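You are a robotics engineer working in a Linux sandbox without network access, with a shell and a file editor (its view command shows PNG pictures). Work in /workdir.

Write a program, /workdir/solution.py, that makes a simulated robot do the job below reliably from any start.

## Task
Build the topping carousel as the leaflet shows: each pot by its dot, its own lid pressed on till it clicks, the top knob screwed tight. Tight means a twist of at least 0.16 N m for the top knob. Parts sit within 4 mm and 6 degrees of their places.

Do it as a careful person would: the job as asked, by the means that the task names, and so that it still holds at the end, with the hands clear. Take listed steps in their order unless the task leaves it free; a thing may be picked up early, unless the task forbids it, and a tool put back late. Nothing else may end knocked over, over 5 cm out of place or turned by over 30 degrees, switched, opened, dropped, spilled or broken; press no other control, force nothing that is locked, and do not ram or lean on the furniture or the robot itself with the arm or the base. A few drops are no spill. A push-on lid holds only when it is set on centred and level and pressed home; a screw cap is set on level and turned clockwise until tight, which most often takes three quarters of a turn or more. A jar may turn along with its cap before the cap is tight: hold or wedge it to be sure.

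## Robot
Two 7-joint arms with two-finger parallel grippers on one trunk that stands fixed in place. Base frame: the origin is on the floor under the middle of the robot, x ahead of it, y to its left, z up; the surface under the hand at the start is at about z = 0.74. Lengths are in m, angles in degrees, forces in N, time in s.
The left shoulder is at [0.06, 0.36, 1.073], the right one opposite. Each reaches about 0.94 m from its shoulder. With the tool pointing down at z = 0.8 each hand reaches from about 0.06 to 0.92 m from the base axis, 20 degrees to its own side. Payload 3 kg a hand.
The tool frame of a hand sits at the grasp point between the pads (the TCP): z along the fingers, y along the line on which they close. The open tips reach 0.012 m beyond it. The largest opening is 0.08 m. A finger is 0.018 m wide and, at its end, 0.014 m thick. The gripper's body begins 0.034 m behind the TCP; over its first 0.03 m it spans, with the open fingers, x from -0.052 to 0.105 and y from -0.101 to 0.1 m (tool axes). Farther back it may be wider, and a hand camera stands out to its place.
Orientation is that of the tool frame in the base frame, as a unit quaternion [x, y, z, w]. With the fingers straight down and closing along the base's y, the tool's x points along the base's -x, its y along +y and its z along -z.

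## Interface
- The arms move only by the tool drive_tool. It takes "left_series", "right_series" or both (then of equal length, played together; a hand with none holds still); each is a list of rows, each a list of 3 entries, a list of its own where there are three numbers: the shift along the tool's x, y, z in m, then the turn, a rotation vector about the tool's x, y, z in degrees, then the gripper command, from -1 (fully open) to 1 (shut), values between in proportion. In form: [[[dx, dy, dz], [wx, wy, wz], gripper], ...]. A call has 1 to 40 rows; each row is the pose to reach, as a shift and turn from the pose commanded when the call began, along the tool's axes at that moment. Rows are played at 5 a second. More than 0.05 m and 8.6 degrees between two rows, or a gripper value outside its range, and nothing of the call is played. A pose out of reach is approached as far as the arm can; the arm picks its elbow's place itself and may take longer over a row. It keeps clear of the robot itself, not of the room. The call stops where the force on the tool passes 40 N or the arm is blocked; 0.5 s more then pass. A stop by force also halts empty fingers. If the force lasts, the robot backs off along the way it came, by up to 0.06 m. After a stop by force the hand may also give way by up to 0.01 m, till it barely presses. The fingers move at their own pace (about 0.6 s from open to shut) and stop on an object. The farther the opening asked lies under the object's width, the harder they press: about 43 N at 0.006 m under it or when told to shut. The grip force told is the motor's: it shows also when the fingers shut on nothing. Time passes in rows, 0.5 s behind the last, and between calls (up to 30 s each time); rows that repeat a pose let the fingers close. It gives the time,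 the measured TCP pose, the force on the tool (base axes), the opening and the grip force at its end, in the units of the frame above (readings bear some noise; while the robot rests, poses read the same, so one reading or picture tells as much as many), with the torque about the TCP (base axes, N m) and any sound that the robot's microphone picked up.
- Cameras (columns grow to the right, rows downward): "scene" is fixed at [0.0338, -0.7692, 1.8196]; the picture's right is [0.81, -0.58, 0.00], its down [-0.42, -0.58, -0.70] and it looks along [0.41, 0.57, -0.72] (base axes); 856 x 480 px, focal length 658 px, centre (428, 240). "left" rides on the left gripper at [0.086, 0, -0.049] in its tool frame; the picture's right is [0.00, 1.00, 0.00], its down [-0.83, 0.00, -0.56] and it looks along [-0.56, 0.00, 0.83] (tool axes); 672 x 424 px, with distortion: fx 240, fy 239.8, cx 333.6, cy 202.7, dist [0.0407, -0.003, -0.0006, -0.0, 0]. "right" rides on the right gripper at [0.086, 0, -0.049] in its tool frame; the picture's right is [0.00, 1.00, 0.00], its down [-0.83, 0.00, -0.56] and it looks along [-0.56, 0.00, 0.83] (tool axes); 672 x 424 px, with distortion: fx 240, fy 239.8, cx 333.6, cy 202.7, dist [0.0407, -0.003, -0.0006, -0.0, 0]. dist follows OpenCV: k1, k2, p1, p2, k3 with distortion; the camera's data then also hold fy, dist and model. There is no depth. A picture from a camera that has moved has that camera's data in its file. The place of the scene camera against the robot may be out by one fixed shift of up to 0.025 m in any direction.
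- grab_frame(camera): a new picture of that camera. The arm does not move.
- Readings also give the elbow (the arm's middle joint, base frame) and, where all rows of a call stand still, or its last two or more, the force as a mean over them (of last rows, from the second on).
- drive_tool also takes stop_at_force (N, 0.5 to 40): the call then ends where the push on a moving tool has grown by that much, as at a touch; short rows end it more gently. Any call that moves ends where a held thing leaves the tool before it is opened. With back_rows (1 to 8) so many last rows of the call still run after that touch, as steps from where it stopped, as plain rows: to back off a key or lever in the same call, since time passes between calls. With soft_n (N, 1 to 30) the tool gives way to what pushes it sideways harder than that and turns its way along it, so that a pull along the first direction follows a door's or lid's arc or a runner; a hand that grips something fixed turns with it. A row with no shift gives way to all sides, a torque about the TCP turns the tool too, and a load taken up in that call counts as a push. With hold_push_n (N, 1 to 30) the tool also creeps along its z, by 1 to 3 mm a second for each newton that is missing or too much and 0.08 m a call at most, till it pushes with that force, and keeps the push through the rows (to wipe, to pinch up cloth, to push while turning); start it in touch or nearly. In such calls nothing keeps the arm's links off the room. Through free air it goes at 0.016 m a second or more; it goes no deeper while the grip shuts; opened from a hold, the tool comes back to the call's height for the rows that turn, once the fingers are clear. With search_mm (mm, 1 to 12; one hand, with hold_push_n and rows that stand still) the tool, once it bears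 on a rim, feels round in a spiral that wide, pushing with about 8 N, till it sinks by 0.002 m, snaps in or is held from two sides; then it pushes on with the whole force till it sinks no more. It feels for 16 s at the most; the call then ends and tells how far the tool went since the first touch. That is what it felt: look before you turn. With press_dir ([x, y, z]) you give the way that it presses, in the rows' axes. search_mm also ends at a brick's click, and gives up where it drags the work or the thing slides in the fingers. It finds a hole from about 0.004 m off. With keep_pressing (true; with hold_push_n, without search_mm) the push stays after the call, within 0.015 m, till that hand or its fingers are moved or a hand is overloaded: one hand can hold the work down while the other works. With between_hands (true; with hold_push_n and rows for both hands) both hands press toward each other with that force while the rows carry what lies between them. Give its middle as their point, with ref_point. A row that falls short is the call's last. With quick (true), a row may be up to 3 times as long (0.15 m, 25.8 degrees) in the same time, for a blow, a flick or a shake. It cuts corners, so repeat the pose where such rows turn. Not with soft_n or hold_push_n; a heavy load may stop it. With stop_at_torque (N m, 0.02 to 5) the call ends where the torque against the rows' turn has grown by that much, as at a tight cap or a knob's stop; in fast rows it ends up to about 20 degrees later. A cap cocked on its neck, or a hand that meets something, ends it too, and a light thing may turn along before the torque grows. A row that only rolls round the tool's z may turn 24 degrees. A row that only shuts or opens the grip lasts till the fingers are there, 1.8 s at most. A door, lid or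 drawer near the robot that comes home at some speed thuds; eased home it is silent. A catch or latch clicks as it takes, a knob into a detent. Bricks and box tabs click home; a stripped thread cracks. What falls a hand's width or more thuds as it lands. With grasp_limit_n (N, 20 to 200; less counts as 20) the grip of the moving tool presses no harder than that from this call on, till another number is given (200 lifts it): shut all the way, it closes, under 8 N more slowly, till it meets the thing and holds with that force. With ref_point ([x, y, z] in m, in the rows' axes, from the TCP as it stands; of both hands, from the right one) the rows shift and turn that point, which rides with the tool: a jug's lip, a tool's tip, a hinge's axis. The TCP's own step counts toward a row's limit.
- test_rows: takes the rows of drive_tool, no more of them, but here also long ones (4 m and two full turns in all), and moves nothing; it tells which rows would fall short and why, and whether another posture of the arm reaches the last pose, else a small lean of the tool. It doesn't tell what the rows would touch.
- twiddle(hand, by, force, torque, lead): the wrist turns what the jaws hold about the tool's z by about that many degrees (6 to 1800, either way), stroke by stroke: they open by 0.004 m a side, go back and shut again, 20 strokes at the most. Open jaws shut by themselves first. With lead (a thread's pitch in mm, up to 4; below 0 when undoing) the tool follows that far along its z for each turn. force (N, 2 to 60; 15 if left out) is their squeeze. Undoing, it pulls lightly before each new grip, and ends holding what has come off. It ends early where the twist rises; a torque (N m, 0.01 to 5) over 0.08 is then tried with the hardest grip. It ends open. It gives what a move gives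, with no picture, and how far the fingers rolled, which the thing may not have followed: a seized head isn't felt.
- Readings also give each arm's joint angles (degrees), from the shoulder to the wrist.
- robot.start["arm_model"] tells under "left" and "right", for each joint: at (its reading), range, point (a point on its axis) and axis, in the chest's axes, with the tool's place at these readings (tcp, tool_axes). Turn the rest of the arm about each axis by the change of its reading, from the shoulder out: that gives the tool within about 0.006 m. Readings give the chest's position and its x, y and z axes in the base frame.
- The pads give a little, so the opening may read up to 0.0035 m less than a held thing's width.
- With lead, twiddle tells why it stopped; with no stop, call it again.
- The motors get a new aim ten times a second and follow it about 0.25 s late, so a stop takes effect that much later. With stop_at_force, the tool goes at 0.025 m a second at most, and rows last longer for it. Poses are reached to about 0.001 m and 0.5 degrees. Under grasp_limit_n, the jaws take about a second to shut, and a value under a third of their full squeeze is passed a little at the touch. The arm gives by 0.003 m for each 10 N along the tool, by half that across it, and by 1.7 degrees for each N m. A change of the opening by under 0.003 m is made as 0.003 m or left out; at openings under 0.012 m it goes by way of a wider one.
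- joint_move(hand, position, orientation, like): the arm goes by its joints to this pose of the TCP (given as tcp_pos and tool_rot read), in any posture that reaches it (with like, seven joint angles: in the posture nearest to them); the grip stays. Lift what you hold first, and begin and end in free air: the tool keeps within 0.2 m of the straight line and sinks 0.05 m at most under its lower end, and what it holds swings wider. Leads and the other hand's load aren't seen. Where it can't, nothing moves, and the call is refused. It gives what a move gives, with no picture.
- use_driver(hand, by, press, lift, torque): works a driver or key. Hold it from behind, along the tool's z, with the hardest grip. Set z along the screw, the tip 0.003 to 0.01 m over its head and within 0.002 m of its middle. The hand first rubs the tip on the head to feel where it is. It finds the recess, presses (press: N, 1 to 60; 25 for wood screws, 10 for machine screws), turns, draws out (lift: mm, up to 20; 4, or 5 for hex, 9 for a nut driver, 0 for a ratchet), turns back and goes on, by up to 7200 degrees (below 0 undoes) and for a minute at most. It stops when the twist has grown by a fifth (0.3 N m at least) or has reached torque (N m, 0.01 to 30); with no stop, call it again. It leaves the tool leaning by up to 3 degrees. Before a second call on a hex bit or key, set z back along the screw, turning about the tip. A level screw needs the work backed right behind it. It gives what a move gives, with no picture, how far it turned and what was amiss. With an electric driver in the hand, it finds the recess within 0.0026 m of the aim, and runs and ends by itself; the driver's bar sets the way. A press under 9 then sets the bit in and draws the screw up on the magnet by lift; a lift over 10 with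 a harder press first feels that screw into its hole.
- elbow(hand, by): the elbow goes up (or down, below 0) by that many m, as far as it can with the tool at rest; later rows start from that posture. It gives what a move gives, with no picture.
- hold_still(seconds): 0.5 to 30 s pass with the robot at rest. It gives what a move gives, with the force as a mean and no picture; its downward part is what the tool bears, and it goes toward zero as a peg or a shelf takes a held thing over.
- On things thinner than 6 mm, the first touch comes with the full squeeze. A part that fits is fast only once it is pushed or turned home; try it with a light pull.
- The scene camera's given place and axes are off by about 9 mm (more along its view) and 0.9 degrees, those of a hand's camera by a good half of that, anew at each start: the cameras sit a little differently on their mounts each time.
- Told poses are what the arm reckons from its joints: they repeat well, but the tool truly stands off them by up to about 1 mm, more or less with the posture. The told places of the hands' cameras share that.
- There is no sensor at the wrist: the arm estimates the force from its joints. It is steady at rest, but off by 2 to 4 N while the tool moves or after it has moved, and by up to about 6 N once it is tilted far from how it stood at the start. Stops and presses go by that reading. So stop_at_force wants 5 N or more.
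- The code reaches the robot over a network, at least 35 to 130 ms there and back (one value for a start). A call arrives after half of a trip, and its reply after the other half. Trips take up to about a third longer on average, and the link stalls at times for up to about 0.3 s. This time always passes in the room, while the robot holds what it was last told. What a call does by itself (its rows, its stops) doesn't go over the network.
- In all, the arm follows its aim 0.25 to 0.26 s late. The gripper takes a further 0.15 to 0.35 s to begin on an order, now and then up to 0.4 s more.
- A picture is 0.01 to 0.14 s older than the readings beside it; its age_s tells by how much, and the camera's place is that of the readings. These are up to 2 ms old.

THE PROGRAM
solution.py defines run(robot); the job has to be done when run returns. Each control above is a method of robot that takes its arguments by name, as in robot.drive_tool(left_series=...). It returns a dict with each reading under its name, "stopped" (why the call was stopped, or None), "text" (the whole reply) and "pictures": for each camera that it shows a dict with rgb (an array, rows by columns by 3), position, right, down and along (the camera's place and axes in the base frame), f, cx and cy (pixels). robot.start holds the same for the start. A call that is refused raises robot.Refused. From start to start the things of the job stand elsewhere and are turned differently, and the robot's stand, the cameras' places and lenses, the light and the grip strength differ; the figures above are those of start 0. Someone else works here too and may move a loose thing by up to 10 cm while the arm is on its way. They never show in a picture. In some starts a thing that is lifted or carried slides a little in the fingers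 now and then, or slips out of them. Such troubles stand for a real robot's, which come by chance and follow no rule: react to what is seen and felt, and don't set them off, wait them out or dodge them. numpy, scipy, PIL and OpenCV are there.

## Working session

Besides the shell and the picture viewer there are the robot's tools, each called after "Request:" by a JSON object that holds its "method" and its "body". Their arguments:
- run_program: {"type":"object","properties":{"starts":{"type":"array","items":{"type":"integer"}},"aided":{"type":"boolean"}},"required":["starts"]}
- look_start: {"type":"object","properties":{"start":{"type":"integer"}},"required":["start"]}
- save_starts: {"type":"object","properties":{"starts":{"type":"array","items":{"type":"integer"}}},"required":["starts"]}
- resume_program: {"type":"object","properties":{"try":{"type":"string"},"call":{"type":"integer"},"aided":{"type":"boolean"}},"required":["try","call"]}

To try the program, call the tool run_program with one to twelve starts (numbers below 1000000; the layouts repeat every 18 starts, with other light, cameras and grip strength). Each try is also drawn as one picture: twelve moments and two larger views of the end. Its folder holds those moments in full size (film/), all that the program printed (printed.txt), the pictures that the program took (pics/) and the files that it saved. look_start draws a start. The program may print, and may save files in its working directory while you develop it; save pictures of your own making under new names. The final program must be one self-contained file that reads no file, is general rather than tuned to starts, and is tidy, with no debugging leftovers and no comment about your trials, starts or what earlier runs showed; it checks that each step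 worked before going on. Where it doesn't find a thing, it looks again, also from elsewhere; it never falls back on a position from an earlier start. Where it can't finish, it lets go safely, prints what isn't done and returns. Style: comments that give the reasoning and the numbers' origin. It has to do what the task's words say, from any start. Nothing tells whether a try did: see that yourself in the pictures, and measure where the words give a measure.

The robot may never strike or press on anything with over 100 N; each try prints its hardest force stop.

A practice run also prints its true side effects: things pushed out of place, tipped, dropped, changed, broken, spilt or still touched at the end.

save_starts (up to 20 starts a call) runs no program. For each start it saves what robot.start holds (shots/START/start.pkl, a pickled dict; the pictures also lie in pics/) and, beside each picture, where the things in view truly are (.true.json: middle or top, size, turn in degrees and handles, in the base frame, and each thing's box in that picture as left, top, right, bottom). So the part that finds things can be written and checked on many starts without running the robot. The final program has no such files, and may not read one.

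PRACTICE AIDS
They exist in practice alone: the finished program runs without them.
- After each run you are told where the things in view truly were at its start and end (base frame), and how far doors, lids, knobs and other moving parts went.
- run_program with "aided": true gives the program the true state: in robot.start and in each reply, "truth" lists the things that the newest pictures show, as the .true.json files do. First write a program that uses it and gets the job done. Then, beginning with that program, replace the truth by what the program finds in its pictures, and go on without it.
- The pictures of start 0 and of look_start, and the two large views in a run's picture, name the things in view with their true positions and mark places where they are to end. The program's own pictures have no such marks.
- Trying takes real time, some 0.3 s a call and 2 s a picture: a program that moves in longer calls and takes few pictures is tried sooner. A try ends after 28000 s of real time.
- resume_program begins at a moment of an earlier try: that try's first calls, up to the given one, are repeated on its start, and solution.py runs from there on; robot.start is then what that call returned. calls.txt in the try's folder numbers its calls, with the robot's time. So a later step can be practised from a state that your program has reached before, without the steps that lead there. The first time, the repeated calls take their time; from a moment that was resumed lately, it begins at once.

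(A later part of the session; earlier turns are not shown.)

```bash
cd /workdir; cat dev/src/60_job.py
```

```text
# ---------------------------------------------------------------------------- the job

HOVER = 0.075            # from this far above a grip the camera sees the part past the fingers
TIGHT = 0.35             # N m: the 0.16 asked, and twice the scatter of the arm's estimate
OUTSIDE = 0.055          # this far beyond a thing under the turntable, the hand is clear of its rim
TRIES = 12
VIEW_TURNS = (0, -25, 15)                      # each new look over the table faces a little elsewhere
YAWS = np.arange(-230.0, 231, YAW_STEP)        # all that the last joint allows

# Pitches at which a part can be put in its place, best first. The spindle stands 0.155 m out of
# the foot, so for the low parts the hand leans and lets it pass between palm and camera.
PITCHES = {"ring": (-40,), "turntable": (-40,), "spacer": (-40,), "knob": (0,), "tier": (0, 15, 30),
           "pot": (0, -15, 15, 30), "lid": (0, -15, 15), "bottle": (0, 20, 30, 42)}
TABLE_PITCHES = (0, 20, -20, 30, -35, 42, -48)
SHALLOWS = (0, 0.4, 0.7, 1)
LEAN_RANGE = (-68, 22)   # beyond these pitches the hand meets the table before a low part does
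SPINDLE_ROOM = 0.095     # so much of the spindle may stand above the TCP of the leaning hand

# Where to try a seat next, in steps of about its play. A picture tells least about the distance
# along the camera's view, the first axis here.
NUDGES = 0.0016 * np.array([(0, 0, 0), (-1, 0, 0), (1, 0, 0), (0, 1, 0), (0, -1, 0),
                            (-2, 0, 0), (-1.3, 1.3, 0), (-1.3, -1.3, 0), (2, 0, 0)])

Grip = collections.namedtuple("Grip", "arm yaw pitch shallow end_yaw")


def stand_off(load, pitch):
    """How high the TCP is when the load (points in the tool frame) is down, or the hand nearly."""
    up = tool_rotation(0, pitch)[2]
    return max(-(load @ up).min(), 0.004 - (BODY @ up).min())


def cheapest_lanes(tolls, stride, lane):
    """The way through rows of tolls, from middle lane to middle lane, that costs the least."""
    lanes = np.arange(tolls.shape[1])
    change = abs(lanes - lanes[:, None])
    length = np.where(change <= 2, np.hypot(stride, lane * change), np.inf)
    total, sources = np.where(lanes == lanes.mean(), 0, np.inf), []
    for behind, ahead in itertools.pairwise(tolls):
        options = total + length * (behind + ahead[:, None])
        sources.append(options.argmin(1))
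        total = options.min(1)
    way = [len(lanes) // 2]
    for source in sources[::-1]:
        way.append(source[way[-1]])
    return total[way[0]], way[::-1]


class Job:
    def __init__(self, robot):
        self.table = Table()
        self.arms = [Arm(robot, "left"), Arm(robot, "right")]
        self.tried = collections.defaultdict(list)     # the grips used on each part so far
        self.nudges = collections.defaultdict(lambda: itertools.cycle(NUDGES))
        self.came_from = []                    # where the held part stood, if on the ground
        self.view_turns = itertools.cycle(VIEW_TURNS)

    # ------------------------------------------------------------------------ getting about

    def route(self, arm, start, goal):
        """Poses between two others that clear everything.

        A load is carried low and round other things rather than over them, so that it
        comes to little harm should it slip.
        """
        table, stride = self.table, 0.022 if arm.held else 0.04
        relief = table.relief([arm.held]).widened(BERTH)
        relief.heights = np.max([relief.heights, table.ground.heights, table.rims.heights], 0)
        length = apart(start, goal)
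        count = int(max(length / stride, np.linalg.norm((goal - start)[3:]) / 7)) + 2
        along = np.linspace(0, 1, count)
        # A short way with a wide turn may need the hand to draw in, rather than to step aside.
        across = bearing(goal - start) + 90 if length > 0.15 else bearing(goal[:3] - arm.chain.shoulder)
        aside = np.outer(0.02 * np.arange(-12, 13), [*heading(across), 0, 0])
        ways = []
        for turning in ((0, 1), (0, 0.6), (0.4, 1)):       # turn all the way, early or late
            share = np.column_stack([along] * 3 + [ramp(along, *turning)] * 2)
            poses = ((start + share * (goal - start))[:, None] + aside).reshape(-1, 5)
            strain, points = arm.body(poses, max(arm.width, arm.opening))
            climb = (relief.at(points) + BERTH - points[..., 2]).max(1)
            if arm.held:
                fall = poses[:, 2] + climb - stand_off(arm.load(), start[4]) - TABLE_Z
                over_things, at_brink = relief.at(poses) > TABLE_Z + 0.006, table.inland(poses) < 0.05
                tolls = 1 + 40 * fall + 2 * over_things + 100 * at_brink
            else:
                climb = np.maximum(climb, 0)
                tolls = 1 + 10 * climb
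            tolls += 30 * ramp(strain, 1, 5) + 300 * ramp(table.off_walls(points), BERTH, 0)
            poses[:, 2] += climb
            cost, lanes = cheapest_lanes(tolls.reshape(count, -1), max(length / count, 0.01), 0.02)
            ways.append((cost, poses.reshape(count, -1, 5)[np.arange(count), lanes]))
            if cost < 2.1 * max(length, 0.01 * count):     # nothing is in the way
                break
        way = min(ways, key=lambda entry: entry[0])[1]
        way[[0, -1], 2] = np.maximum(way[[0, -1], 2], [start[2], goal[2]])
        # Each height holds for the neighbouring poses too, and is reached by a slope.
        steps = np.maximum(abs(np.arange(count) - np.arange(count)[:, None]) - 1, 0)
        way[:, 2] = (way[:, 2] - 1.2 * stride * steps).max(1)
        note("route", arm.side, "cost %.2f top %.3f low %.3f aside %.2f n %d" % (min(w[0] for w in ways), way[:, 2].max(), way[:, 2].min(), abs((way[:, :2] - start[:2]) @ aside[-1, :2]).max() / 0.24, count))  # DBG
        return way

    def travel(self, arm, place, yaw, pitch, opening=None):
        start, goal = arm.pose(), np.array([*place, yaw, pitch])
        way = self.route(arm, start, goal)
        if opening is not None and arm.aim[2] < way[0, 2] - 0.002:     # get clear before the jaws move
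            arm.move(way[0, :3], rest=1)
        # The arm rounds corners, so it rests for a row at the top of a climb or descent.
        arm.move(place, yaw, pitch, opening, step=0.035 if arm.held else 0.048, rest=1,
                 via=[way[0], *way, way[-1]])

    def park(self, arm):
        """Draw a hand back to its own side, out of the other arm's way.

        Under rows the elbow wanders round, which the third joint's angle shows. From 30 degrees
        on, rows that pass near the shoulder can swing it out as far as the wall.
        """
        place, yaw = PARKING[arm.side]
        if not arm.parked and (abs(arm.joints[2]) < 20 or not arm.unwind(place, yaw)):
            with contextlib.suppress(Trouble):
                self.travel(arm, place, yaw, 0)
            if (abs(arm.joints[2]) > 10 or apart(arm.aim, place) > 0.01) and not arm.unwind(place, yaw):
                raise Trouble(f"the {arm.side} arm found no way back")
        arm.parked = True

    def take_turn(self, arm):
        """Park the other hand, and this one too if its elbow has wandered far."""
        for other in self.arms:
            if other is not arm or abs(arm.joints[2]) > 40:
                self.park(other)

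    def view_from(self, arm, eye, yaw, pitch):
        """Take a picture with the camera about there; a view cut short is still a view."""
        with contextlib.suppress(Trouble):
            self.travel(arm, eye - tool_rotation(yaw, pitch) @ arm.camera.eye_in_tool, yaw, pitch, OPEN)
        return arm.look()

    def view_of(self, arm, place, distance, yaw, pitch):
        """A picture with this place in its middle, from nearby if the arm can't get just there."""
        eye = place - distance * tool_rotation(yaw, pitch) @ arm.camera.axes_in_tool[:, 2]
        inward = -heading(bearing(eye - arm.chain.shoulder))
        eyes = eye + np.array([back * inward + rise * UP for rise in (0, 0.05, 0.1, 0.15)
                               for back in (0, 0.05, -0.05, 0.1, -0.1, 0.15, 0.2, 0.25, 0.3)])
        tcps = eyes - tool_rotation(yaw, pitch) @ arm.camera.eye_in_tool
        # The hand needs room below it, and reach to spare for the climb with which it leaves.
        yaws, pitches = np.full(len(tcps), yaw), np.full(len(tcps), pitch)
        gaps = self.table.judge(arm, np.c_[tcps - 0.03 * UP, yaws, pitches], OPEN)[1]
        strain = arm.body(np.c_[tcps + 0.03 * UP, yaws, pitches], OPEN)[0]
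        cost = np.linalg.norm(eyes - eye, axis=1) + 0.03 * strain + (gaps < BERTH)
        return self.view_from(arm, eyes[cost.argmin()], yaw, pitch) if cost.min() < 1 else arm.look()

    # ------------------------------------------------------------------------ finding things

    def overview(self, arm, turn):
        """Three pictures from high over the arm's half of the table. The fingers hide one
        side of each, so the camera faces three ways."""
        self.take_turn(arm)
        side = arm.chain.sense
        middle = 0.42 if side > 0 else -0.15
        return [self.view_from(arm, np.array([x, middle + side * y, z]), -side * (yaw + turn), pitch)
                for x, y, z, yaw, pitch in ((0.52, -0.02, 1.25, 0, -28), (0.62, 0.03, 1.22, 85, -25),
                                            (0.72, -0.1, 1.2, 160, -30))]

    def calibration_views(self, arm, anchor, turn):
        """Find one large part from above and set the camera's tint, then look at the part from
        nearby: close views at other leans tell the camera's shift from its turn."""
        side = arm.chain.sense
        views = self.overview(arm, turn)
        arm.camera.balance(views)
        self.table.search(views, [anchor])
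        if anchor.pos is None:
            raise Trouble("it is nowhere to be seen")
        sight = anchor.pos + [0, 0 if side > 0 else -0.12, 0.02]
        for offset, distance, yaw, pitch in ((0.04, 0.33, 130, -5), (-0.04, 0.3, 70, -38),
                                             (0.05, 0.33, 30, 5), (-0.05, 0.3, -25, -20)):
            yaw = -side * (yaw + turn)
            views.append(self.view_of(arm, sight + offset * heading(90 + yaw), distance, yaw, pitch))
        return views

    def calibrate(self, arm, anchor):
        """Learn a camera's tint and seat from views of one large part, and return the views."""
        camera = arm.camera
        for turn in VIEW_TURNS:
            camera.forget()
            try:
                views = self.calibration_views(arm, anchor, turn)
            except Trouble as trouble:
                print(f"{anchor.name}: {trouble}")
                continue
            camera.fit_seat(views, anchor)
            note("seat", arm.side, camera.shift * 1000, Rotation.from_matrix(camera.turn).as_rotvec(degrees=True), np.round([evidence([v], anchor)[0] for v in views], 2))  # DBG
            # If a view disagrees, the part was moved between the pictures.
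            if all(evidence([view], anchor)[0] > 0.3 for view in views if anchor.in_plain_view(view, ())):
                camera.doubt = 0.003
                for view in views:
                    view.refresh()
                return views
        raise Trouble(f"the {anchor.name} is not to be made out")

    def survey(self):
        """Look over the table with each hand, calibrate both cameras and find every part."""
        table, (left, right) = self.table, self.arms
        for arm in self.arms:
            arm.withdraw(LOOK_HEIGHT)
        views = self.calibrate(right, table["foot"]) + self.calibrate(left, table["turntable"])
        table.read_dots(views)
        table.first_yaw = table["turntable"].yaw
        table.read_room(views)
        table.search(views, [thing for thing in table.things if thing.pos is None])
        # With many flat parts on known levels in the fit, the cameras' seats come out better.
        for arm in self.arms:
            own = [view for view in views if view.camera is arm.camera]
            flat = [thing for thing in table.known() if thing.kind not in ("knob", "spacer", "bottle")
                    and min(apart(view.eye, thing.pos) for view in own) < 0.25]
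            for thing in flat:
                thing.pos[2] = table.level(thing.pos)
            adjust(own, flat, (0.004, 0.004, 0, 0, 0, 5), table.known(), (2.5, 2, 1.5, 1.5), arm.camera)
            arm.camera.doubt = 0.0005
            note("seat", arm.side, arm.camera.shift * 1000, Rotation.from_matrix(arm.camera.turn).as_rotvec(degrees=True))  # DBG

    def look_at(self, place):
        """Pictures of a place from three sides, by the nearer hand."""
        arm = min(self.arms, key=lambda arm: apart(arm.chain.shoulder, place))
        self.take_turn(arm)
        facing, side = bearing(place - arm.chain.shoulder), arm.chain.sense
        return [self.view_of(arm, at_height(place, TABLE_Z + 0.03), 0.33, facing - side * yaw, pitch)
                for yaw, pitch in ((-30, -10), (60, -15), (150, -15))]

    def find(self, thing):
        """Look for a thing where it was last known, then over the whole table."""
        note("find", thing.name)  # DBG
        table, was_done = self.table, thing.done
        if thing.kind == "foot":
            if not table.confirm_base(self.look_at(thing.pos)):
                raise Trouble("the carousel is not to be made out")
            return
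        thing.done, best = False, (LIKELY, None, thing.rot)
        for afar in (thing.pos is None, True):
            if afar:
                turn = next(self.view_turns)
                table.search_fallen([view for arm in self.arms for view in self.overview(arm, turn)], thing)
            place = (table.base() if thing.pos is None else thing).pos
            views = self.look_at(place)
            if apart(place, table.base().pos) < 0.2 and thing.kind != "turntable":
                table.confirm_base(views)
            merit = table.search_fallen(views, thing)
            for view in views:
                table.watch(view, [thing])
            if merit > best[0]:
                best = merit, thing.pos, thing.rot
            # A weak match counts only if it is where the thing was put, or if the table has no better.
            if merit > SURE or merit > LIKELY and was_done and table.seated(thing):
                break
        _, thing.pos, thing.rot = best
        thing.doubted = False
        if thing.pos is None:
            raise Trouble("it is nowhere to be seen")
        # A part that has dropped into its seat can stay, unless it has to click or be screwed.
        may_stay = was_done or thing.kind not in ("lid", "knob")
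        if may_stay and table.is_due(thing) and table.seated(thing):
            table.settle(thing, thing.pos)

    # ------------------------------------------------------------------------ choosing a grip

    def costs(self, arm, tcps, yaws, pitch, width, skip, hover=HOVER):
        """For each yaw, how awkward it is to come down to a pose (infinite: impossible)."""
        poses = np.c_[tcps + np.zeros((len(yaws), 3)), yaws, np.full(len(yaws), pitch)]
< truncated lines 267-462 >
        elif grip := self.grip_to_seat(thing):
            self.pick(thing, grip)
            self.place(thing, grip)
            self.inspect(thing, grip.arm)
        elif not self.move_aside(thing):
            self.make_room(thing)

    # ------------------------------------------------------------------------ handling

    def pick(self, thing, grip):
        arm, table = grip.arm, self.table
        self.tried[thing.name].append(grip)
        self.take_turn(arm)
        thing.doubted = True                   # should the way there fail, it gets a fresh look
        point = thing.grip_point(grip.yaw, grip.pitch, grip.shallow)
        self.travel(arm, point + HOVER * UP, grip.yaw, grip.pitch, thing.width + CLEARANCE)
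        # A second look follows with the fingertips just over the thing, as it may be moved meanwhile.
        for span, height in ((0.012, thing.top + 0.022), (0.004, 0)):
            view = arm.look()
            table.watch(view, [thing])
            thing.doubted = not table.confirm([view], thing, span)
            if any(other.doubted and apart(other.pos, thing.pos) < 0.25 for other in table.known()):
                raise Trouble("something has been moved")
            if height and thing.kind == "lid" and shows_other_face(view, thing, table.known()):
                thing.turn_over()
                raise Trouble("it lies the other way round")
            table.rest(thing)
            point = thing.grip_point(grip.yaw, grip.pitch, grip.shallow)
            if arm.move(at_height(point, max(point[2], height)), step=0.005, rest=1, stop_at_force=7):
                if arm.tcp[2] > point[2] + 0.003:      # a touch any lower is a tray's rim
                    thing.doubted = True
                    raise Trouble("the hand met something on the way down")
                arm.move(arm.tcp + 0.0015 * UP)
        arm.move(opening=0, rest=3)
        if abs(arm.width - thing.width) > (0.003 if thing.tilt < 8 else 0.005):
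            thing.doubted = True
            raise Trouble("the fingers did not close on it")
        # The jaws centre it along their line.
        thing.pos = thing.pos + arm.tool[:, 1] * ((arm.tcp - point) @ arm.tool[:, 1])
        stood = thing.plumb and thing.pos[2] < TABLE_Z + 0.01
        self.came_from = [at_height(thing.pos, table.level(thing.pos))] if stood else []
        arm.take(thing)
        arm.heard = ""

    def remeasure(self, arm, view):
        """See how the held thing lies in the fingers, and return the pitch that sets it upright.

        It can slide in the pads' plane, turn about the closing line, and roll between the pads as
        they shut. What it seems to be off along that line is the camera's error, which the seat
        in the same picture shares.
        """
        thing, (yaw, pitch) = arm.held, arm.angles()
        before = thing.pos, thing.rot
        spin = 6 * (thing.kind in FLAT)
        align([view], thing, 0.0045, turns=range(-spin, spin + 1, 2),
              lifts=np.arange(-0.018, 0.004, 0.0015), step=0.0015)
        adjust([view], [thing], (0.004, 0.002, 0.004, 0, 5, spin), yaw=yaw)
        edges = evidence([view], thing)[0]
        lean = np.degrees(np.arcsin(thing.rot[:, 2] @ heading(yaw)))
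        note("in hand", thing.name, ((thing.pos - before[0]) @ about_z(yaw) * 1000).round(1), "lean %.1f e %.2f" % (lean, edges))  # DBG
        # A thing that has slid far may have tipped as well, so it has to match clearly.
        slid = np.linalg.norm(thing.pos - before[0]) > 0.008 or arm.width < arm.span - 0.003
        # Pitching the hand makes up for a lean, except for the knob, which is turned about the tool's z.
        if edges < SEEN + 0.2 * slid or abs(lean) > (3.5 if thing.kind == "knob" else 12):
            thing.pos, thing.rot, thing.doubted = *before, True
            raise Trouble("it does not lie in the fingers as it should")
        if abs(lean) < 2 or thing.kind == "knob":      # within the fit's scatter
            thing.rot, lean = about_z(thing.yaw), 0
        arm.take(thing)
        return pitch + lean

    def set_down(self, arm, spot, yaw, pitch):
        thing, down = arm.held, spot + stand_off(arm.load(), pitch) * UP
        self.travel(arm, down + BERTH * UP, yaw, pitch)
        arm.move(down - (0.002 + SAG * thing.doubted) * UP, step=0.0015, stop_at_force=6)
        arm.let_go()
        upright = thing.tilt < 35 and not thing.doubted
        if upright:
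            thing.pos, thing.rot = at_height(thing.pos, spot[2]), about_z(thing.yaw)
        arm.rise(HOVER)
        thing.doubted = not (upright and abs(pitch) < 45 and self.table.confirm([arm.look()], thing, 0.012))

    def line_up(self, thing, grip):
        """Carry the held thing over its seat, measure both there, and bring it down to the mouth."""
        arm, table = grip.arm, self.table
        yaw, pitch = grip.end_yaw, grip.pitch
        for _ in range(3):
            guide, seat, _ = table.seat(thing)
            over = at_height(seat, self.hover_height(thing))
            self.travel(arm, arm.tcp_for(over, tool_rotation(yaw, pitch)), yaw, pitch)
            view = arm.look()
            pitch = self.remeasure(arm, view)
            if thing.kind == "turntable":      # it hides the foot, last seen just before
                break
            if not table.confirm_base([view]):
                table["foot"].doubted = True
                raise Trouble("the carousel is not where it was")
            if (guide.kind == "pot" and not table.confirm([view], guide, 0.005)
                    or guide.kind == "tier" and not table.confirm_tier([view])):
                guide.doubted = True
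                raise Trouble(f"the {guide.name} is not in its place")
            if apart(table.seat(thing)[1], seat) < 0.012:
                break
        _, seat, mouth = table.seat(thing)
        if thing.kind == "tier":
            yaw += wrap(*table.turn_due(thing))
        table["foot"].doubted = True           # should what follows fail, it gets a fresh look
        if arm.move(arm.tcp_for(at_height(seat, mouth + 0.008), tool_rotation(yaw, pitch)), yaw, pitch,
                    step=0.005, rest=1, stop_at_force=7):
            raise Trouble("something is in the way")

    def place(self, thing, grip):
        """Put the held thing in its seat, and let go of it."""
        arm, table = grip.arm, self.table
        # A knob that is on its stud already stays there: lifted, it might take the carousel along.
        if thing.kind != "knob" or apart(thing.pos, table["foot"].pos) > 0.006:
            self.line_up(thing, grip)
        _, seat, mouth = table.seat(thing)
        if thing.kind == "knob":
            self.screw_on(arm, seat)
        else:
            if thing.kind in STACK:
                self.thread(arm, self.release_height(thing))
            else:
                self.sink(arm, seat, mouth)
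            if thing.kind == "lid":
                self.press(arm, seat)
            elif thing.kind == "bottle":
                self.steer_tier(arm)
                seat = table.seat(thing)[1]
            arm.let_go()
        table["foot"].doubted = False
        table.settle(thing, seat)

    def feel_for_bore(self, arm):
        arm.move(rest=1, hold_push_n=10, search_mm=4, press_dir=(-UP @ arm.aim_tool).tolist())

    def thread(self, arm, depth):
        """Slide the held part down the spindle. It may stand on the tip, and it may catch where
        the stud widens into the shaft, 0.013 m lower."""
        thing, past = arm.held, SPINDLE_TIP - 0.02
        for _ in range(3):
            if thing.pos[2] < past + 0.002 or not arm.lower(past):
                break
            self.feel_for_bore(arm)
        if thing.pos[2] > past + 0.002:
            raise Trouble("it did not go onto the spindle")
        for _ in range(4):                     # the bore has 0.3 mm of play and rubs on the way
            if thing.pos[2] > depth + 0.008:
                arm.lower(depth + 0.005, step=0.004, force=14)
        if thing.pos[2] > depth + 0.015:
            raise Trouble("it sticks on the spindle")
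        if thing.pos[2] > depth + 0.001:
            arm.lower(depth - 0.002 * (thing.kind in ("spacer", "tier")))

    def sink(self, arm, seat, mouth):
        """Lower the held thing into its seat. If it lands on the rim, lift it and try a little
        to the side: rubbing round would only spin the turntable. A lid can tip on the rim and
        so seem to sink, which is why a later attempt goes on with the places not yet tried."""
        thing = arm.held
        for count, nudge in enumerate(itertools.islice(self.nudges[thing.name], len(NUDGES))):
            if count or nudge.any():
                place = at_height(seat + about_z(arm.angles()[0]) @ nudge, mouth + 0.006)
                arm.move(arm.tcp_for(place), step=0.003, rest=1)
            arm.lower(seat[2] - 0.004)
            if thing.pos[2] < (seat[2] + mouth) / 2:
                return
            arm.rise(0.007)
        raise Trouble("it did not go into its seat")

    def press(self, arm, seat):
        """Most lids snap home between 14 and 20 N. A call is cut off at 40 N, and the arm
        gives by 0.003 m for each 10 N, so the aim lies well below the seat."""
        for push, below in ((25, 0.016), (32, 0.02)):
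            if "snap" not in arm.heard:
                arm.lower(seat[2] - below, step=0.001, force=max(5, push - max(3, arm.force[2])))
        if "snap" not in arm.heard:
            raise Trouble("it did not click")

    def steer_tier(self, arm):
        """With the bottle in its well as a handle, turn the tier back onto its line."""
        turntable, tier = self.table["turntable"], self.table["tier"]
        lever = arm.held.pos - turntable.pos
        turn = wrap(turntable.yaw - bearing(lever), 180)
        note("steer %.1f" % turn)  # DBG
        if abs(turn) > 1.5:                    # the well's play is worth 1 degree
            swing = about_z(turn) @ lever - lever
            arm.move(arm.aim + swing + 0.002 * UP, step=0.002, rest=1, stop_at_force=8)
            tier.rot = about_z(bearing(arm.held.pos - turntable.pos) - bearing(lever)) @ tier.rot

    def screw_on(self, arm, seat):
        """Set the knob on the stud and turn it till it is tight."""
        knob = arm.held
        if knob.pos[2] > SPINDLE_TIP + 0.004:
            arm.lower(SPINDLE_TIP - 0.008, step=0.001, force=5)
            # In its bore it sits only 0.003 m lower than on the tip, so the hand always feels round.
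            self.feel_for_bore(arm)
            note("KNOB at %.1f" % (knob.pos[2] * 1000))  # DBG
            if knob.pos[2] > SPINDLE_TIP - 0.002:
                raise Trouble("it did not go onto the stud")
        arm.held, knob.doubted, stops = None, True, 0
        # The thread takes six turns. One stop may be a false reading, so it takes two.
        for _ in range(10):
            stops += arm.twiddle(720, TIGHT)
            if stops == 2:
                knob.doubted = False
                return
            # The hand lags behind the sinking knob, so the open jaws go down to where it ends.
            home = at_height(arm.aim, seat[2] + knob.shape.grip[0])
            arm.move(home, pitch=0, step=0.003, stop_at_force=10)
        raise Trouble("it did not come tight")

    def inspect(self, thing, arm):
        """Draw the hand up and see whether the thing sits where it belongs. If one picture
        leaves doubt, the thing is looked at from all round before the next step."""
        table = self.table
        arm.rise(max(HOVER, SPINDLE_TIP + 0.03 - arm.aim[2] if thing.kind in STACK else 0))
        view = arm.look()
        table.confirm_base([view])
        table.watch(view, [thing])
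        aside, lean = (0.001, 0) if thing.kind in STACK else (0.002, 3)
        slack = aside, aside, 0.004, lean, lean, table.slack(thing)[5]
        seen = table.confirm([view], thing, 0.0015, slack, lifts=np.arange(0, 0.012, 0.002))
        if seen and table.seated(thing):
            table.settle(thing, thing.pos)
        else:
            thing.doubted = True

    def put_back(self, arm):
        """Set the held thing on the table, where it came from if that can be done."""
        thing = arm.held
        if apart(thing.pos, self.table["foot"].pos) < 0.1:
            with contextlib.suppress(Trouble):     # straight up and out of its seat
                arm.rise(max(0, self.hover_height(thing) - thing.pos[2]))
        for spot in self.came_from + self.table.free_spots(thing, (0.45, thing.pos[1])):
            if arm.held and (landing := self.landing(arm, thing, arm.load(), *arm.angles(), [spot])):
                with contextlib.suppress(Trouble):
                    self.set_down(arm, *landing, arm.angles()[1])
        if arm.held:                           # there is no way to a free spot: down where it is
            with contextlib.suppress(Trouble):
                arm.lower(TABLE_Z, step=0.003)
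            thing.doubted = True
            arm.let_go()

    def recover(self):
        """Leave both hands empty and raised."""
        for arm in self.arms:
            with contextlib.suppress(Trouble):
                if arm.held:
                    self.put_back(arm)
                if not arm.parked:
                    arm.move(opening=min(OPEN, max(arm.opening, arm.width + CLEARANCE)), rest=2)
                    arm.withdraw(SPINDLE_TIP + 0.04)

    def build(self):
        """Work through the leaflet. Each round first finds whatever has gone from its place."""
        self.survey()
        table, rounds = self.table, collections.Counter()
        for thing in table.things:
            thing.doubted = thing.pos is None
        while True:
            thing = (next((thing for thing in table.things[::-1] if thing.doubted), None)
                     or next((table[name] for name in ORDER if not table[name].done), None))
            if thing is None:
                return
            step = self.find if thing.doubted or thing.pos is None else self.advance
            # A part that is out of sight gets three searches of the whole table.
            rounds[thing, step] += 1 if thing.pos is not None else TRIES / 3
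            if rounds[thing, step] > TRIES:
                return
            note("=====", thing.name, step.__name__)  # DBG
            try:
                step(thing)
            except Trouble as trouble:
                print(f"{thing.name}: {trouble}")
                note("TROUBLE", thing.name, trouble)  # DBG
                self.recover()


def run(robot):
    job = Job(robot)
    try:
        job.build()
    except Trouble as trouble:
        print(trouble)
    for arm in job.arms:
        with contextlib.suppress(Trouble):
            job.park(arm)
    missing = [name for name in ORDER if not job.table[name].done]
    print("Not done: " + ", ".join(missing) if missing else "The carousel is built.")
    return job  # DBG
```

```bash
cd /workdir; cat dev/src/10_head.py dev/src/50_table.py; cat dev/build.py
```

```text
"""Builds the topping carousel of the leaflet.

Order of the leaflet: bearing ring, turntable, six pots, six lids, spacer column,
bottle tier, knob, two bottles.

Everything is found with the hand cameras. Each part has a small model of its edges,
which is fitted to the pictures. The same fit, over views from several sides, tells how
each camera sits on its mount. A part is looked at again just before it is gripped,
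in the fingers just before it is set down, and once more after the hand has left it.

Lengths are in m and angles in degrees. The sizes of parts and hand were measured in
hand-camera pictures and by the grip's opening, unless the robot's description gives them.
"""
import collections
import contextlib
import copy
import itertools

import cv2
import numpy as np
from scipy.linalg import block_diag
from scipy.spatial.transform import Rotation

TABLE_Z = 0.74           # given with the robot
TRAY_FLOOR = 0.004       # the trays' floors lie this far above the table
TRAY_RIM = 0.009         # and their rims this far
UP = np.array([0.0, 0.0, 1.0])


class Trouble(Exception):
    """A step went wrong in a way that a fresh look and another try may mend."""


def about_z(degrees):
    return Rotation.from_euler("z", degrees, degrees=True).as_matrix()


def heading(degrees):
    return np.array([np.cos(np.radians(degrees)), np.sin(np.radians(degrees)), 0.0])


def bearing(vector):
    return np.degrees(np.arctan2(vector[1], vector[0]))


def wrap(degrees, period=360):
    return (degrees + period / 2) % period - period / 2


def apart(a, b):
    """Distance between two places, seen from above."""
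    return float(np.hypot(a[0] - b[0], a[1] - b[1]))


def at_height(place, z):
    return np.array([place[0], place[1], z])


def ramp(x, zero, one):
    return np.clip((x - zero) / (one - zero), 0, 1)


def tool_rotation(yaw, pitch):
    """The tool's axes, with the jaws closing along a level line.

    At yaw 0 and pitch 0 the fingers point down and the camera is on the robot's side.
    A pitch above 0 lowers the camera; one below 0 lifts it over the fingertips.
    """
    yaw, pitch = np.broadcast_arrays(yaw, pitch)
    turn = Rotation.from_euler("ZY", np.stack([yaw, -pitch], -1), degrees=True)
    return turn.as_matrix() @ np.diag([-1.0, 1.0, -1.0])



# ---------------------------------------------------------------------------- the table

TRAY_SIZES = (0.332, 0.332), (0.332, 0.312)
LEAFLET_HEIGHT, LEAFLET_LEAN = 0.27, 0.52      # it goes back 0.52 m for each m up
YAW_STEP = 10                                  # grips are chosen among yaws this far apart
# In close views, look-alikes of a part mostly have a merit under the first of these, rarely 0.09.
LIKELY, SURE = 0.055, 0.11
BERTH = 0.014                                  # a gap this wide counts as wholly safe


class Table:
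    """The parts, and the room that there is between them."""

    def __init__(self):
        kinds = [("foot", "white"), ("ring", "black"), ("turntable", "wood"), ("spacer", "black"),
                 ("tier", "wood"), ("knob", "brass"), ("bottle", "green"), ("bottle", "red"),
                 *itertools.product(("pot", "lid"), DOTS)]
        self.things = [Thing(kind, colour) for kind, colour in kinds]
        self["foot"].done = True               # it stays where it stands
        self.ground = Relief(TABLE_Z)          # the table and the trays' floors
        self.rims, self.leaflet = Relief(0), Relief(0)
        self.right_end, self.left_end, self.far_end = -2.0, 2.0, 2.0
        self.first_yaw = None

    def __getitem__(self, name):
        return next(thing for thing in self.things if thing.name == name)

    def known(self):
        return [thing for thing in self.things if thing.pos is not None]

    def level(self, place):
        return float(self.ground.at(place))

    def footing(self, points):
        """How low the fingers may go."""
        return np.maximum(self.ground.at(points), self.rims.at(points)) + 0.0015

    def rest(self, thing):
        """A fit scatters by 1 mm in height, but nothing reaches into the ground."""
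        thing.pos = thing.pos + max(0, self.level(thing.pos) - thing.bottom) * UP

    def base(self):
        """The part of the carousel that shows best where it stands and how it is turned."""
        return self["turntable" if self["turntable"].done else "foot"]

    def is_due(self, thing):
        return all(self[name].done for name in ORDER[:ORDER.index(thing.name)])

    def seat(self, thing):
        """The part that a thing goes onto, the thing's place there, and the height of the
        rim or tip that it has to get past."""
        if thing.kind == "pot":
            guide = self["turntable"]
            well = WELL_CIRCLE * heading(60 * DOTS.index(thing.colour))
            return guide, guide.to_base(well + 0.0045 * UP), guide.pos[2] + 0.014
        if thing.kind == "lid":
            # A lid hides much of the pot below it, but the well keeps the pot on its circle.
            guide, hub = self[f"{thing.colour} pot"], self["turntable"].pos
            radius = WELL_CIRCLE + np.clip(apart(guide.pos, hub) - WELL_CIRCLE, -0.0005, 0.0005)
            middle = hub + radius * heading(bearing(guide.pos - hub))
            return guide, at_height(middle, guide.pos[2] + 0.0323), guide.top
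        if thing.kind == "bottle":
            # The leaflet has the red bottle over the orange pot, the green one over the red pot.
            guide = self["tier"]
            side = np.sign(guide.rot[:, 0] @ self["turntable"].rot[:, 0])
            side *= 1 if thing.colour == "red" else -1
            well = side * TIER_WELL * heading(guide.yaw)
            return guide, guide.pos + well + 0.003 * UP, guide.pos[2] + 0.014
        guide = self["tier"] if thing.kind == "knob" else self.base()
        return guide, at_height(guide.pos, TABLE_Z + STACK[thing.kind]), SPINDLE_TIP

    def turn_due(self, thing):
        """By how much a thing has to be turned on its way, and after what angle that repeats."""
        if thing.kind == "tier":               # it lies along the line from orange to red
            return self["turntable"].yaw - thing.yaw, 180
        if thing.kind == "turntable":          # it lay as the leaflet draws it
            return self.first_yaw - thing.yaw, 360
        return 0, YAW_STEP

    def seated(self, thing):
        """Whether a thing is home. Its seat holds it to 1 mm; one that has missed it stands
        0.01 m higher, or leans, which a part on the spindle can't. The tier's turn only has to
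        be right once the bottles are in."""
        off = thing.pos - self.seat(thing)[1]
        turn = wrap(*self.turn_due(self["tier"])) if thing.kind in ("tier", "bottle") else 0
        note("SEATED", thing.name, (off * 1000).round(1), "tilt %.1f turn %.1f" % (thing.tilt, turn))  # DBG
        lean, swing = (30, 18) if thing.kind in STACK else (6, 4)
        return abs(off).max() < 0.005 and thing.tilt < lean and abs(turn) < swing

    def settle(self, thing, place):
        thing.pos, thing.rot = at_height(place, self.seat(thing)[1][2]), about_z(thing.yaw)
        thing.done = True

    def when_due(self, thing):
        """The table as it will be once all parts before this one are in their places."""
        table = copy.copy(self)
        table.things = [copy.copy(other) for other in self.things]
        for other in (table[name] for name in ORDER[:ORDER.index(thing.name)]):
            if not other.done:
                other.rot = about_z(other.yaw + table.turn_due(other)[0])
                table.settle(other, table.seat(other)[1])
        return table

    # ------------------------------------------------------------------------ room to move

    def read_room(self, views):
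        """Find the table's ends, the trays and the leaflet."""
        floor = Floor(views)
        laid = [floor.seen(view, np.log(view.image * view.camera.gain + 1), TABLE_Z) for view in views]

        # The table's grain runs along y and stripes it every 0.02 m; walls and floor have none.
        grain = np.zeros(floor.x.shape, np.float32)
        for shade, weight in laid:
            fine, coarse = (cv2.GaussianBlur(np.float32(shade.mean(2)), (0, 0), sigmaX=2, sigmaY=blur)
                            for blur in (0.6, 2.0))
            whole = cv2.erode(np.float32(weight > 0.5), np.ones((9, 9)))
            grain = np.maximum(grain, cv2.medianBlur(abs(fine - coarse), 5) * whole)
        grained = floor.smooth(np.float32(grain > 0.007), 0.012) > 0.5
        across = grained[(floor.x[:, 0] > 0.3) & (floor.x[:, 0] < 0.65)].mean(0) > 0.6
        self.right_end, self.left_end = np.percentile(floor.y[0, across], [0, 100])
        top = self.inland(floor.points) > 0

        # The logarithm of blue over red is about -0.3 to -0.7 on the table, above 0 on a tray.
        cool = (sum((shade[..., 2] - shade[..., 0]) * weight for shade, weight in laid)
                - 0.1) / (sum(weight for _, weight in laid) + 0.1)
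        slate = np.float32(ramp(cool, -0.25, 0.05) * top)
        forms = list(itertools.product(TRAY_SIZES, range(-8, 9)))
        scores = [floor.framed(slate, size, yaw) for size, yaw in forms]
        trays = [(middle, *forms[layer])
                 for middle, layer in floor.peaks(scores, 2, spacing=0.33, least=0.3)]
        note("trays", [(np.round(t[0], 3), *t[1:], round(float(np.max(scores, 0)[floor.near(t[0], 0.003)].max()), 2)) for t in trays])  # DBG
        for middle, size, yaw in trays:
            # A rim is 0.005 m wide, and its place is known to 0.003 m.
            for relief, more, z in ((self.ground, 0, TABLE_Z + TRAY_FLOOR),
                                    (self.rims, 0.006, TABLE_Z + TRAY_RIM), (self.rims, -0.016, 0)):
                relief.draw(cv2.boxPoints((middle, np.add(size, more), yaw)), z)

        # The leaflet stands behind the trays, 0.2 to 0.4 cooler than the table beside it.
        back = max((cv2.boxPoints(tray)[:, 0].max() for tray in trays), default=self["foot"].pos[0] + 0.15)
        paper = (cool > np.median(cool[:, across], 1)[:, None] + 0.16) & (floor.x > back) & top
        self.far_end = floor.x.max()
        for patch in self.patches(floor, paper, 0.02):
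            front = np.percentile(patch[:, 0], 1)
            sides = np.percentile(patch[patch[:, 0] < front + 0.03, 1], [0, 100]) + [-0.01, 0.01]
            self.far_end = front + LEAFLET_LEAN * LEAFLET_HEIGHT + 0.02
            for rise in np.arange(0, LEAFLET_HEIGHT, 0.01):
                strip = itertools.product((front + LEAFLET_LEAN * rise, self.far_end), sides)
                self.leaflet.draw(np.array(list(strip)), TABLE_Z + rise + 0.01)
            note("leaflet", front, sides)  # DBG
        note("room", self.right_end, self.left_end, self.far_end)  # DBG

    @staticmethod
    def patches(floor, mask, least_area):
        joined = cv2.morphologyEx(np.uint8(mask), cv2.MORPH_CLOSE, np.ones((5, 5)))
        count, labels = cv2.connectedComponents(joined)
        patches = [np.float32(floor.points[labels == i]) for i in range(1, count)]
        return [patch for patch in patches if len(patch) * floor.STEP ** 2 > least_area]

    def inland(self, points):
        """How far places lie from the table's nearest end; its front is at x = 0.25 or nearer."""
        x, y = points[..., 0], points[..., 1]
        return np.min([x - 0.25, self.far_end - x, y - self.right_end, self.left_end - y], 0)

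    def off_walls(self, points):
        """The least gap of each set of points to the walls beyond the left and the far end."""
        return np.minimum(self.left_end + 0.015 - points[..., 1], self.far_end - points[..., 0]).min(-1)

    def relief(self, skip=()):
        """The heights of all that stands on the ground."""
        relief, skip = Relief(self.leaflet.heights), [thing.name for thing in skip if thing]
        pieces = [thing.to_base(piece) for thing in self.known() if thing.name not in skip
                  for piece in thing.shape.pieces]
        for piece in sorted(pieces, key=lambda piece: piece[:, 2].max()):
            relief.draw(piece, piece[:, 2].max())
        return relief

    def judge(self, arm, poses, width, skip=()):
        """For poses (x, y, z, yaw, pitch): the arm's strain, and the least gap to anything on
        the way down to them."""
        strain, points = arm.body(poses, width)
        z, relief, gaps = points[..., 2], self.relief(skip), np.zeros(len(poses))
        clear = np.isfinite(strain) & (z > self.footing(points)).all(1)
        for margin in (0.002, 0.004, 0.006, 0.01, BERTH):
            if clear.any():
                clear[clear] = (z[clear] > relief.widened(margin).at(points[clear]) + margin).all(1)
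                gaps[clear] = margin
        return strain, np.minimum(gaps, self.off_walls(points))

    def room(self, thing, places):
        """How far places lie from all other things, the trays' rims and the table's ends."""
        bare = np.uint8(self.relief([thing]).heights + self.rims.heights == 0)
        distances = Relief(Relief.STEP * cv2.distanceTransform(bare, cv2.DIST_L2, 5))
        return np.minimum(distances.at(places), self.inland(places) - 0.02)

    def meets_turntable(self, points):
        """Which points lie in the turntable's disc, or within 0.003 m of it."""
        x, y, z = np.moveaxis(self["turntable"].to_own(points), -1, 0)
        radius, thickness = self["turntable"].shape.profile[1] + 0.003
        return (np.hypot(x, y) < radius) & (z > -0.003) & (z < thickness)

    def overhung(self, thing):
        """Whether a thing reaches under the turntable, so that it can't be lifted straight up."""
        skin, underside = thing.to_base(thing.shape.skin), TABLE_Z + STACK["turntable"]
        below = skin[skin[:, 2] < underside - 0.005]
        return self["turntable"].done and self.meets_turntable(below * [1, 1, 0] + underside * UP).any()

    def free_spots(self, thing, wish, away_from=()):
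        """Flat places with room for the thing and the fingers, those near the wish first."""
        spots = np.array(list(itertools.product(np.arange(0.3, 1, 0.02), np.arange(-0.7, 1, 0.02))))
        room = self.room(thing, spots) - thing.shape.radius
        cost = np.linalg.norm(spots - wish, axis=1) - 3 * np.minimum(room, 0.08)
        cost[room <= 0.01] = np.inf
        for place in away_from:
            cost[np.linalg.norm(spots - place[:2], axis=1) < 0.11 + thing.shape.height] = np.inf
        found = []
        while len(found) < 10 and np.isfinite(cost).any():
            spot = spots[cost.argmin()]
            found.append(at_height(spot, self.level(spot)))
            cost[np.linalg.norm(spots - spot, axis=1) < 0.07] = np.inf
        return found

    # ------------------------------------------------------------------------ following things

    def slack(self, thing):
        """How far a thing may be off, along and about x, y and z."""
        spin = 5 * (thing.kind in FLAT)
        if thing.done or thing.plumb and abs(thing.pos[2] - self.level(thing.pos)) < 0.005:
            return 0.004, 0.004, 0.0015, 0, 0, spin
        return 0.004, 0.004, 0.003, 4, 4, 4

    def confirm(self, views, thing, span, slack=None, turns=(0,), lifts=(0,)):
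        """Fit a thing that should be about where it was last known. False if it is not there."""
        before = thing.pos, thing.rot
        align(views, thing, span, self.known(), turns, lifts, step=max(0.0015, span / 25))
        adjust(views, [thing], slack or self.slack(thing), self.known())
        edges, colour = evidence(views, thing, self.known())
        note("confirm", thing.name, thing.pos, ((thing.pos - before[0]) * 1000).round(1), "yaw %.1f tilt %.1f e %.2f c %.2f" % (thing.yaw, thing.tilt, edges, colour))  # DBG
        if edges > SEEN + 0.1 * (colour < 0.3):     # colours fade in the hand's shadow
            thing.doubted = False
            return True
        thing.pos, thing.rot = before
        return False

    def confirm_base(self, views):
        """Follow the carousel: its turntable spins at a touch, and the whole may be moved."""
        base = self.base()
        pos, rot = base.pos, base.rot
        spins = base.kind == "turntable"
        slack = (0.004, 0.004, 0, 0, 0, 5 * spins)
        for span, turns in ((0.005, range(-6, 7, 2)), (0.11, range(-30, 30, 4))):
            if self.confirm(views, base, span, slack, turns if spins else (0,)):
                break
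        else:
            return False
        if spins:
            self.read_dots(views)
        self["foot"].doubted = False
        turn = base.rot @ rot.T
        for thing in self.known():
            if thing.done and thing is not base:
                thing.pos, thing.rot = base.pos + turn @ (thing.pos - pos), turn @ thing.rot
        if self["tier"].done:
            self.confirm_tier(views)
        return True

    def confirm_tier(self, views):
        """Follow the tier. Even under the tight knob it is free to turn, and one bottle alone
        tips it by 3 degrees."""
        tier = self["tier"]
        bottles = [thing for thing in self.known() if thing.kind == "bottle" and thing.done]
        tip = 3 * sum(np.sign(tier.to_own(bottle.pos)[0]) for bottle in bottles)
        tier.rot = Rotation.from_euler("ZY", [tier.yaw, tip], degrees=True).as_matrix()
        seen = self.confirm(views, tier, 0.0015, (0.002, 0.002, 0.001, 0, 0, 5), range(-20, 21, 2))
        for bottle in bottles:
            self.settle(bottle, self.seat(bottle)[1])
        return seen

    def watch(self, view, skip=()):
        """Mark loose things that lie in plain view and yet show neither edges nor colour there."""
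        for thing in self.known():
            loose = not thing.done or thing.kind in ("pot", "bottle")
            steep = apart(view.eye, thing.pos) < 1.5 * (view.eye[2] - thing.top)
            if loose and steep and thing not in skip and thing.in_plain_view(view, self.known()):
                if max(evidence([view], thing, self.known())) < SEEN:
                    note("doubt", thing.name, evidence([view], thing, self.known()))  # DBG
                    thing.doubted = True

    def search(self, views, things):
        """Find things that stand upright on the ground, anywhere that the views show."""
        floor, trials = Floor(views), []
        for thing in things:
            thing.pos = None
        allowed = (self.inland(floor.points) > 0) & (self.relief().at(floor.points) < TABLE_Z + 0.01)
        for thing in things:
            for place, yaw in floor.standing(thing, allowed):
                trial = thing.put(at_height(place, self.level(place)), about_z(yaw))
                near = [view for view in views if apart(view.eye, place) < 1.2 * (view.eye[2] - TABLE_Z)]
                turns = {"tier": range(-9, 10, 3), "turntable": range(0, 60, 4)}.get(thing.kind, [0])
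                # Shadows draw the colour's peak away from a black part.
                span = 0.039 if thing.colour == "black" else 0.018
                align(near, trial, span, self.known(), turns, step=0.003)
                align(near, trial, 0.002, self.known(), step=0.001)
                edges, colour = evidence(near, trial, self.known())
                note("  trial", thing.name, trial.pos, "e %.2f c %.2f" % (edges, colour))  # DBG
                if edges > SEEN and colour > 0.3:
                    trials.append(((edges - 0.15) * np.sqrt(colour), thing, trial, near))
        for _, thing, trial, near in sorted(trials, key=lambda entry: -entry[0]):
            clash = any(apart(other.pos, trial.pos) < 0.8 * (other.shape.sole + trial.shape.sole)
                        for other in self.known())
            if thing.pos is None and not clash:
                thing.pos, thing.rot, thing.doubted = trial.pos, trial.rot, False
                adjust(near, [thing], self.slack(thing), self.known(), reaches=(2.5, 1.5))
                if thing.kind == "turntable":
                    self.read_dots(near)
                note("found", thing.name, thing.pos, thing.yaw, _)  # DBG

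    def merit(self, views, trial, others, surface):
        """By how much a pose explains the pictures better than chance would; 0 if the thing
        can't rest like that."""
        edges, colour = evidence(views, trial, others)
        skin = trial.to_base(trial.shape.skin)
        borne = ((skin[:, 2] - surface.at(skin)).min() < 0.006
                 and (skin[:, 2] - self.ground.at(skin)).min() > -0.004
                 and self.inland(trial.pos) > 0
                 and not any(trial.pierces(other) for other in others if other.kind in FLAT))
        # Heavy ballast favours the pose that shows the most.
        merit = ((snugness(views, trial, others) - SEEN)
                 * evidence(views, trial, others, ballast=40 * len(views))[0])
        if trial.tilt < 0.01:                  # a fit that is free to lean always does a little better
            merit *= 1.25
        note("  trial", trial.name, trial.to_base(trial.shape.height / 2 * UP), "tilt %.0f e %.2f c %.2f m %.3f" % (trial.tilt, edges, colour, merit * ramp(colour, 0.1, 0.4)), borne)  # DBG
        return merit * ramp(colour, 0.1, 0.4) * (edges > SEEN + 0.05 and borne)

    def search_fallen(self, views, thing):
        """Find a thing that may stand, lie or lean on anything, or have dropped into its seat,
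        and return the merit of the pose found."""
        def nearest(place):
            return sorted(views, key=lambda view: np.linalg.norm(view.eye - place))[:4]

        # From afar, three kinds look alike at both ends. A lid most likely faces as it did before.
        alike = thing.kind in ("ring", "lid", "spacer")
        facing = thing.rot[:, 2] + UP / 2 if thing.kind == "lid" else UP
        others = [other for other in self.known() if other is not thing]
        surface = Relief(np.maximum(self.relief([thing]).heights, self.ground.heights))
        floor, support = Floor(views), surface.widened(0.006)
        heights = np.where(self.inland(floor.points) > 0, surface.at(floor.points), np.inf)
        spins = {"tier": range(0, 180, 15), "turntable": range(0, 60, 15)}.get(thing.kind, [0])
        tilts = range(0, 46 if thing.kind in FLAT else 91 if alike else 181, 15)
        turns = [Rotation.from_rotvec(tilt * heading(azimuth), degrees=True).as_matrix() @ about_z(spin)
                 for tilt in tilts for spin in spins for azimuth
                 in np.linspace(0, 360, max(1, round(24 * np.sin(np.radians(tilt)))), endpoint=False)]
        starts = [[thing.put(place - z * turn[:, 2], turn) for turn in turns for _, z in thing.shape.core]
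                  for place in floor.blobs(thing, others, heights)]
        if self.is_due(thing):
            starts.insert(0, [thing.put(self.seat(thing)[1], about_z(spin)) for spin in spins])

        self.search(views, [thing])
        best = 0.0 if thing.pos is None else self.merit(nearest(thing.pos), thing, others, support)
        for count, poses in enumerate(starts):
            if count > 1 and best > SURE:
                break
            near = nearest(poses[0].pos)
            scores = [align(near, pose, 0.012, others, lifts=np.arange(-0.012, 0.013, 0.004), step=0.003)
                      for pose in poses]
            # Round outlines fit a blob best at first, so each kind of rest gets its turn.
            ranked = [poses[index] for index in np.argsort(scores)[::-1]]
            lying = [pose for pose in ranked[5:] if abs(pose.tilt - 90) < 20]
            for trial in ranked[:5] + lying[:4] + [pose for pose in ranked[5:] if pose.plumb][:2]:
                lean = 0 if trial.plumb else 15
                adjust(near, [trial], (0.01, 0.01, 0.01, lean, lean, 15), others, (5, 4, 3, 2, 1.5, 1.5))
                merit = self.merit(near, trial, others, support)
                if merit > best:
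                    thing.pos, thing.rot, best = trial.pos, trial.rot, merit
        if best <= 0:
            thing.pos = None
            return 0
        if alike and thing.rot[:, 2] @ facing < 0:
            thing.turn_over()
        if thing.tilt < 4 and abs(thing.pos[2] - self.level(thing.pos)) < 0.004:
            thing.rot = about_z(thing.yaw)
        if thing.kind == "turntable":
            self.read_dots(views)
        note("fallen", thing.name, thing.pos, thing.rot[:, 2], "tilt %.0f m %.3f" % (thing.tilt, best))  # DBG
        return best

    def read_dots(self, views):
        """Check the turntable's yaw by the colours of its dots: its outline repeats every
        60 degrees, and its rim and hub match at any yaw."""
        turntable, turns = self["turntable"], np.arange(0, 360, 4)
        track = turntable.to_base([DOT_CIRCLE * heading(turn) + 0.014 * UP for turn in turns])
        votes = np.zeros((len(DOTS), len(turns)))
        for view in views:
            shown = view.sees(track) & turntable.in_the_open(track, view, self.known())
            votes += [view.sample(view.paint(colour), view.project(track)) * shown for colour in DOTS]
        # Neighbouring dots lie 15 steps apart, and each is 5 steps wide.
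        scores = sum(np.roll(vote, step - 15 * index)
                     for index, vote in enumerate(votes) for step in range(-2, 3)) / 5
        note("dots", round(scores[0], 1), turns[scores.argmax()], round(scores.max(), 1))  # DBG
        if scores.max() > scores[0] + 1:
            turntable.rot = turntable.rot @ about_z(turns[scores.argmax()])
            align(views, turntable, 0.003, self.known(), range(-8, 9, 2), step=0.001)
            adjust(views, [turntable], (0.004, 0.004, 0, 0, 0, 5), self.known())

import glob,sys,re
src=''.join(open(f).read() for f in sorted(glob.glob('/workdir/dev/src/[0-9]*.py')))
dev=src+open('/workdir/dev/debug.py').read()
open('/workdir/dev/built.py','w').write(dev)
if __name__=='__main__':
    final=''.join(l for l in src.splitlines(True) if '# DBG' not in l)
    open('/workdir/solution.py','w').write(final if 'final' in sys.argv else dev+(open('/workdir/dev/faults.py').read() if 'faults' in sys.argv else ''))
    compile(final,'f','exec'); print(len(final.splitlines()),'lines')
```

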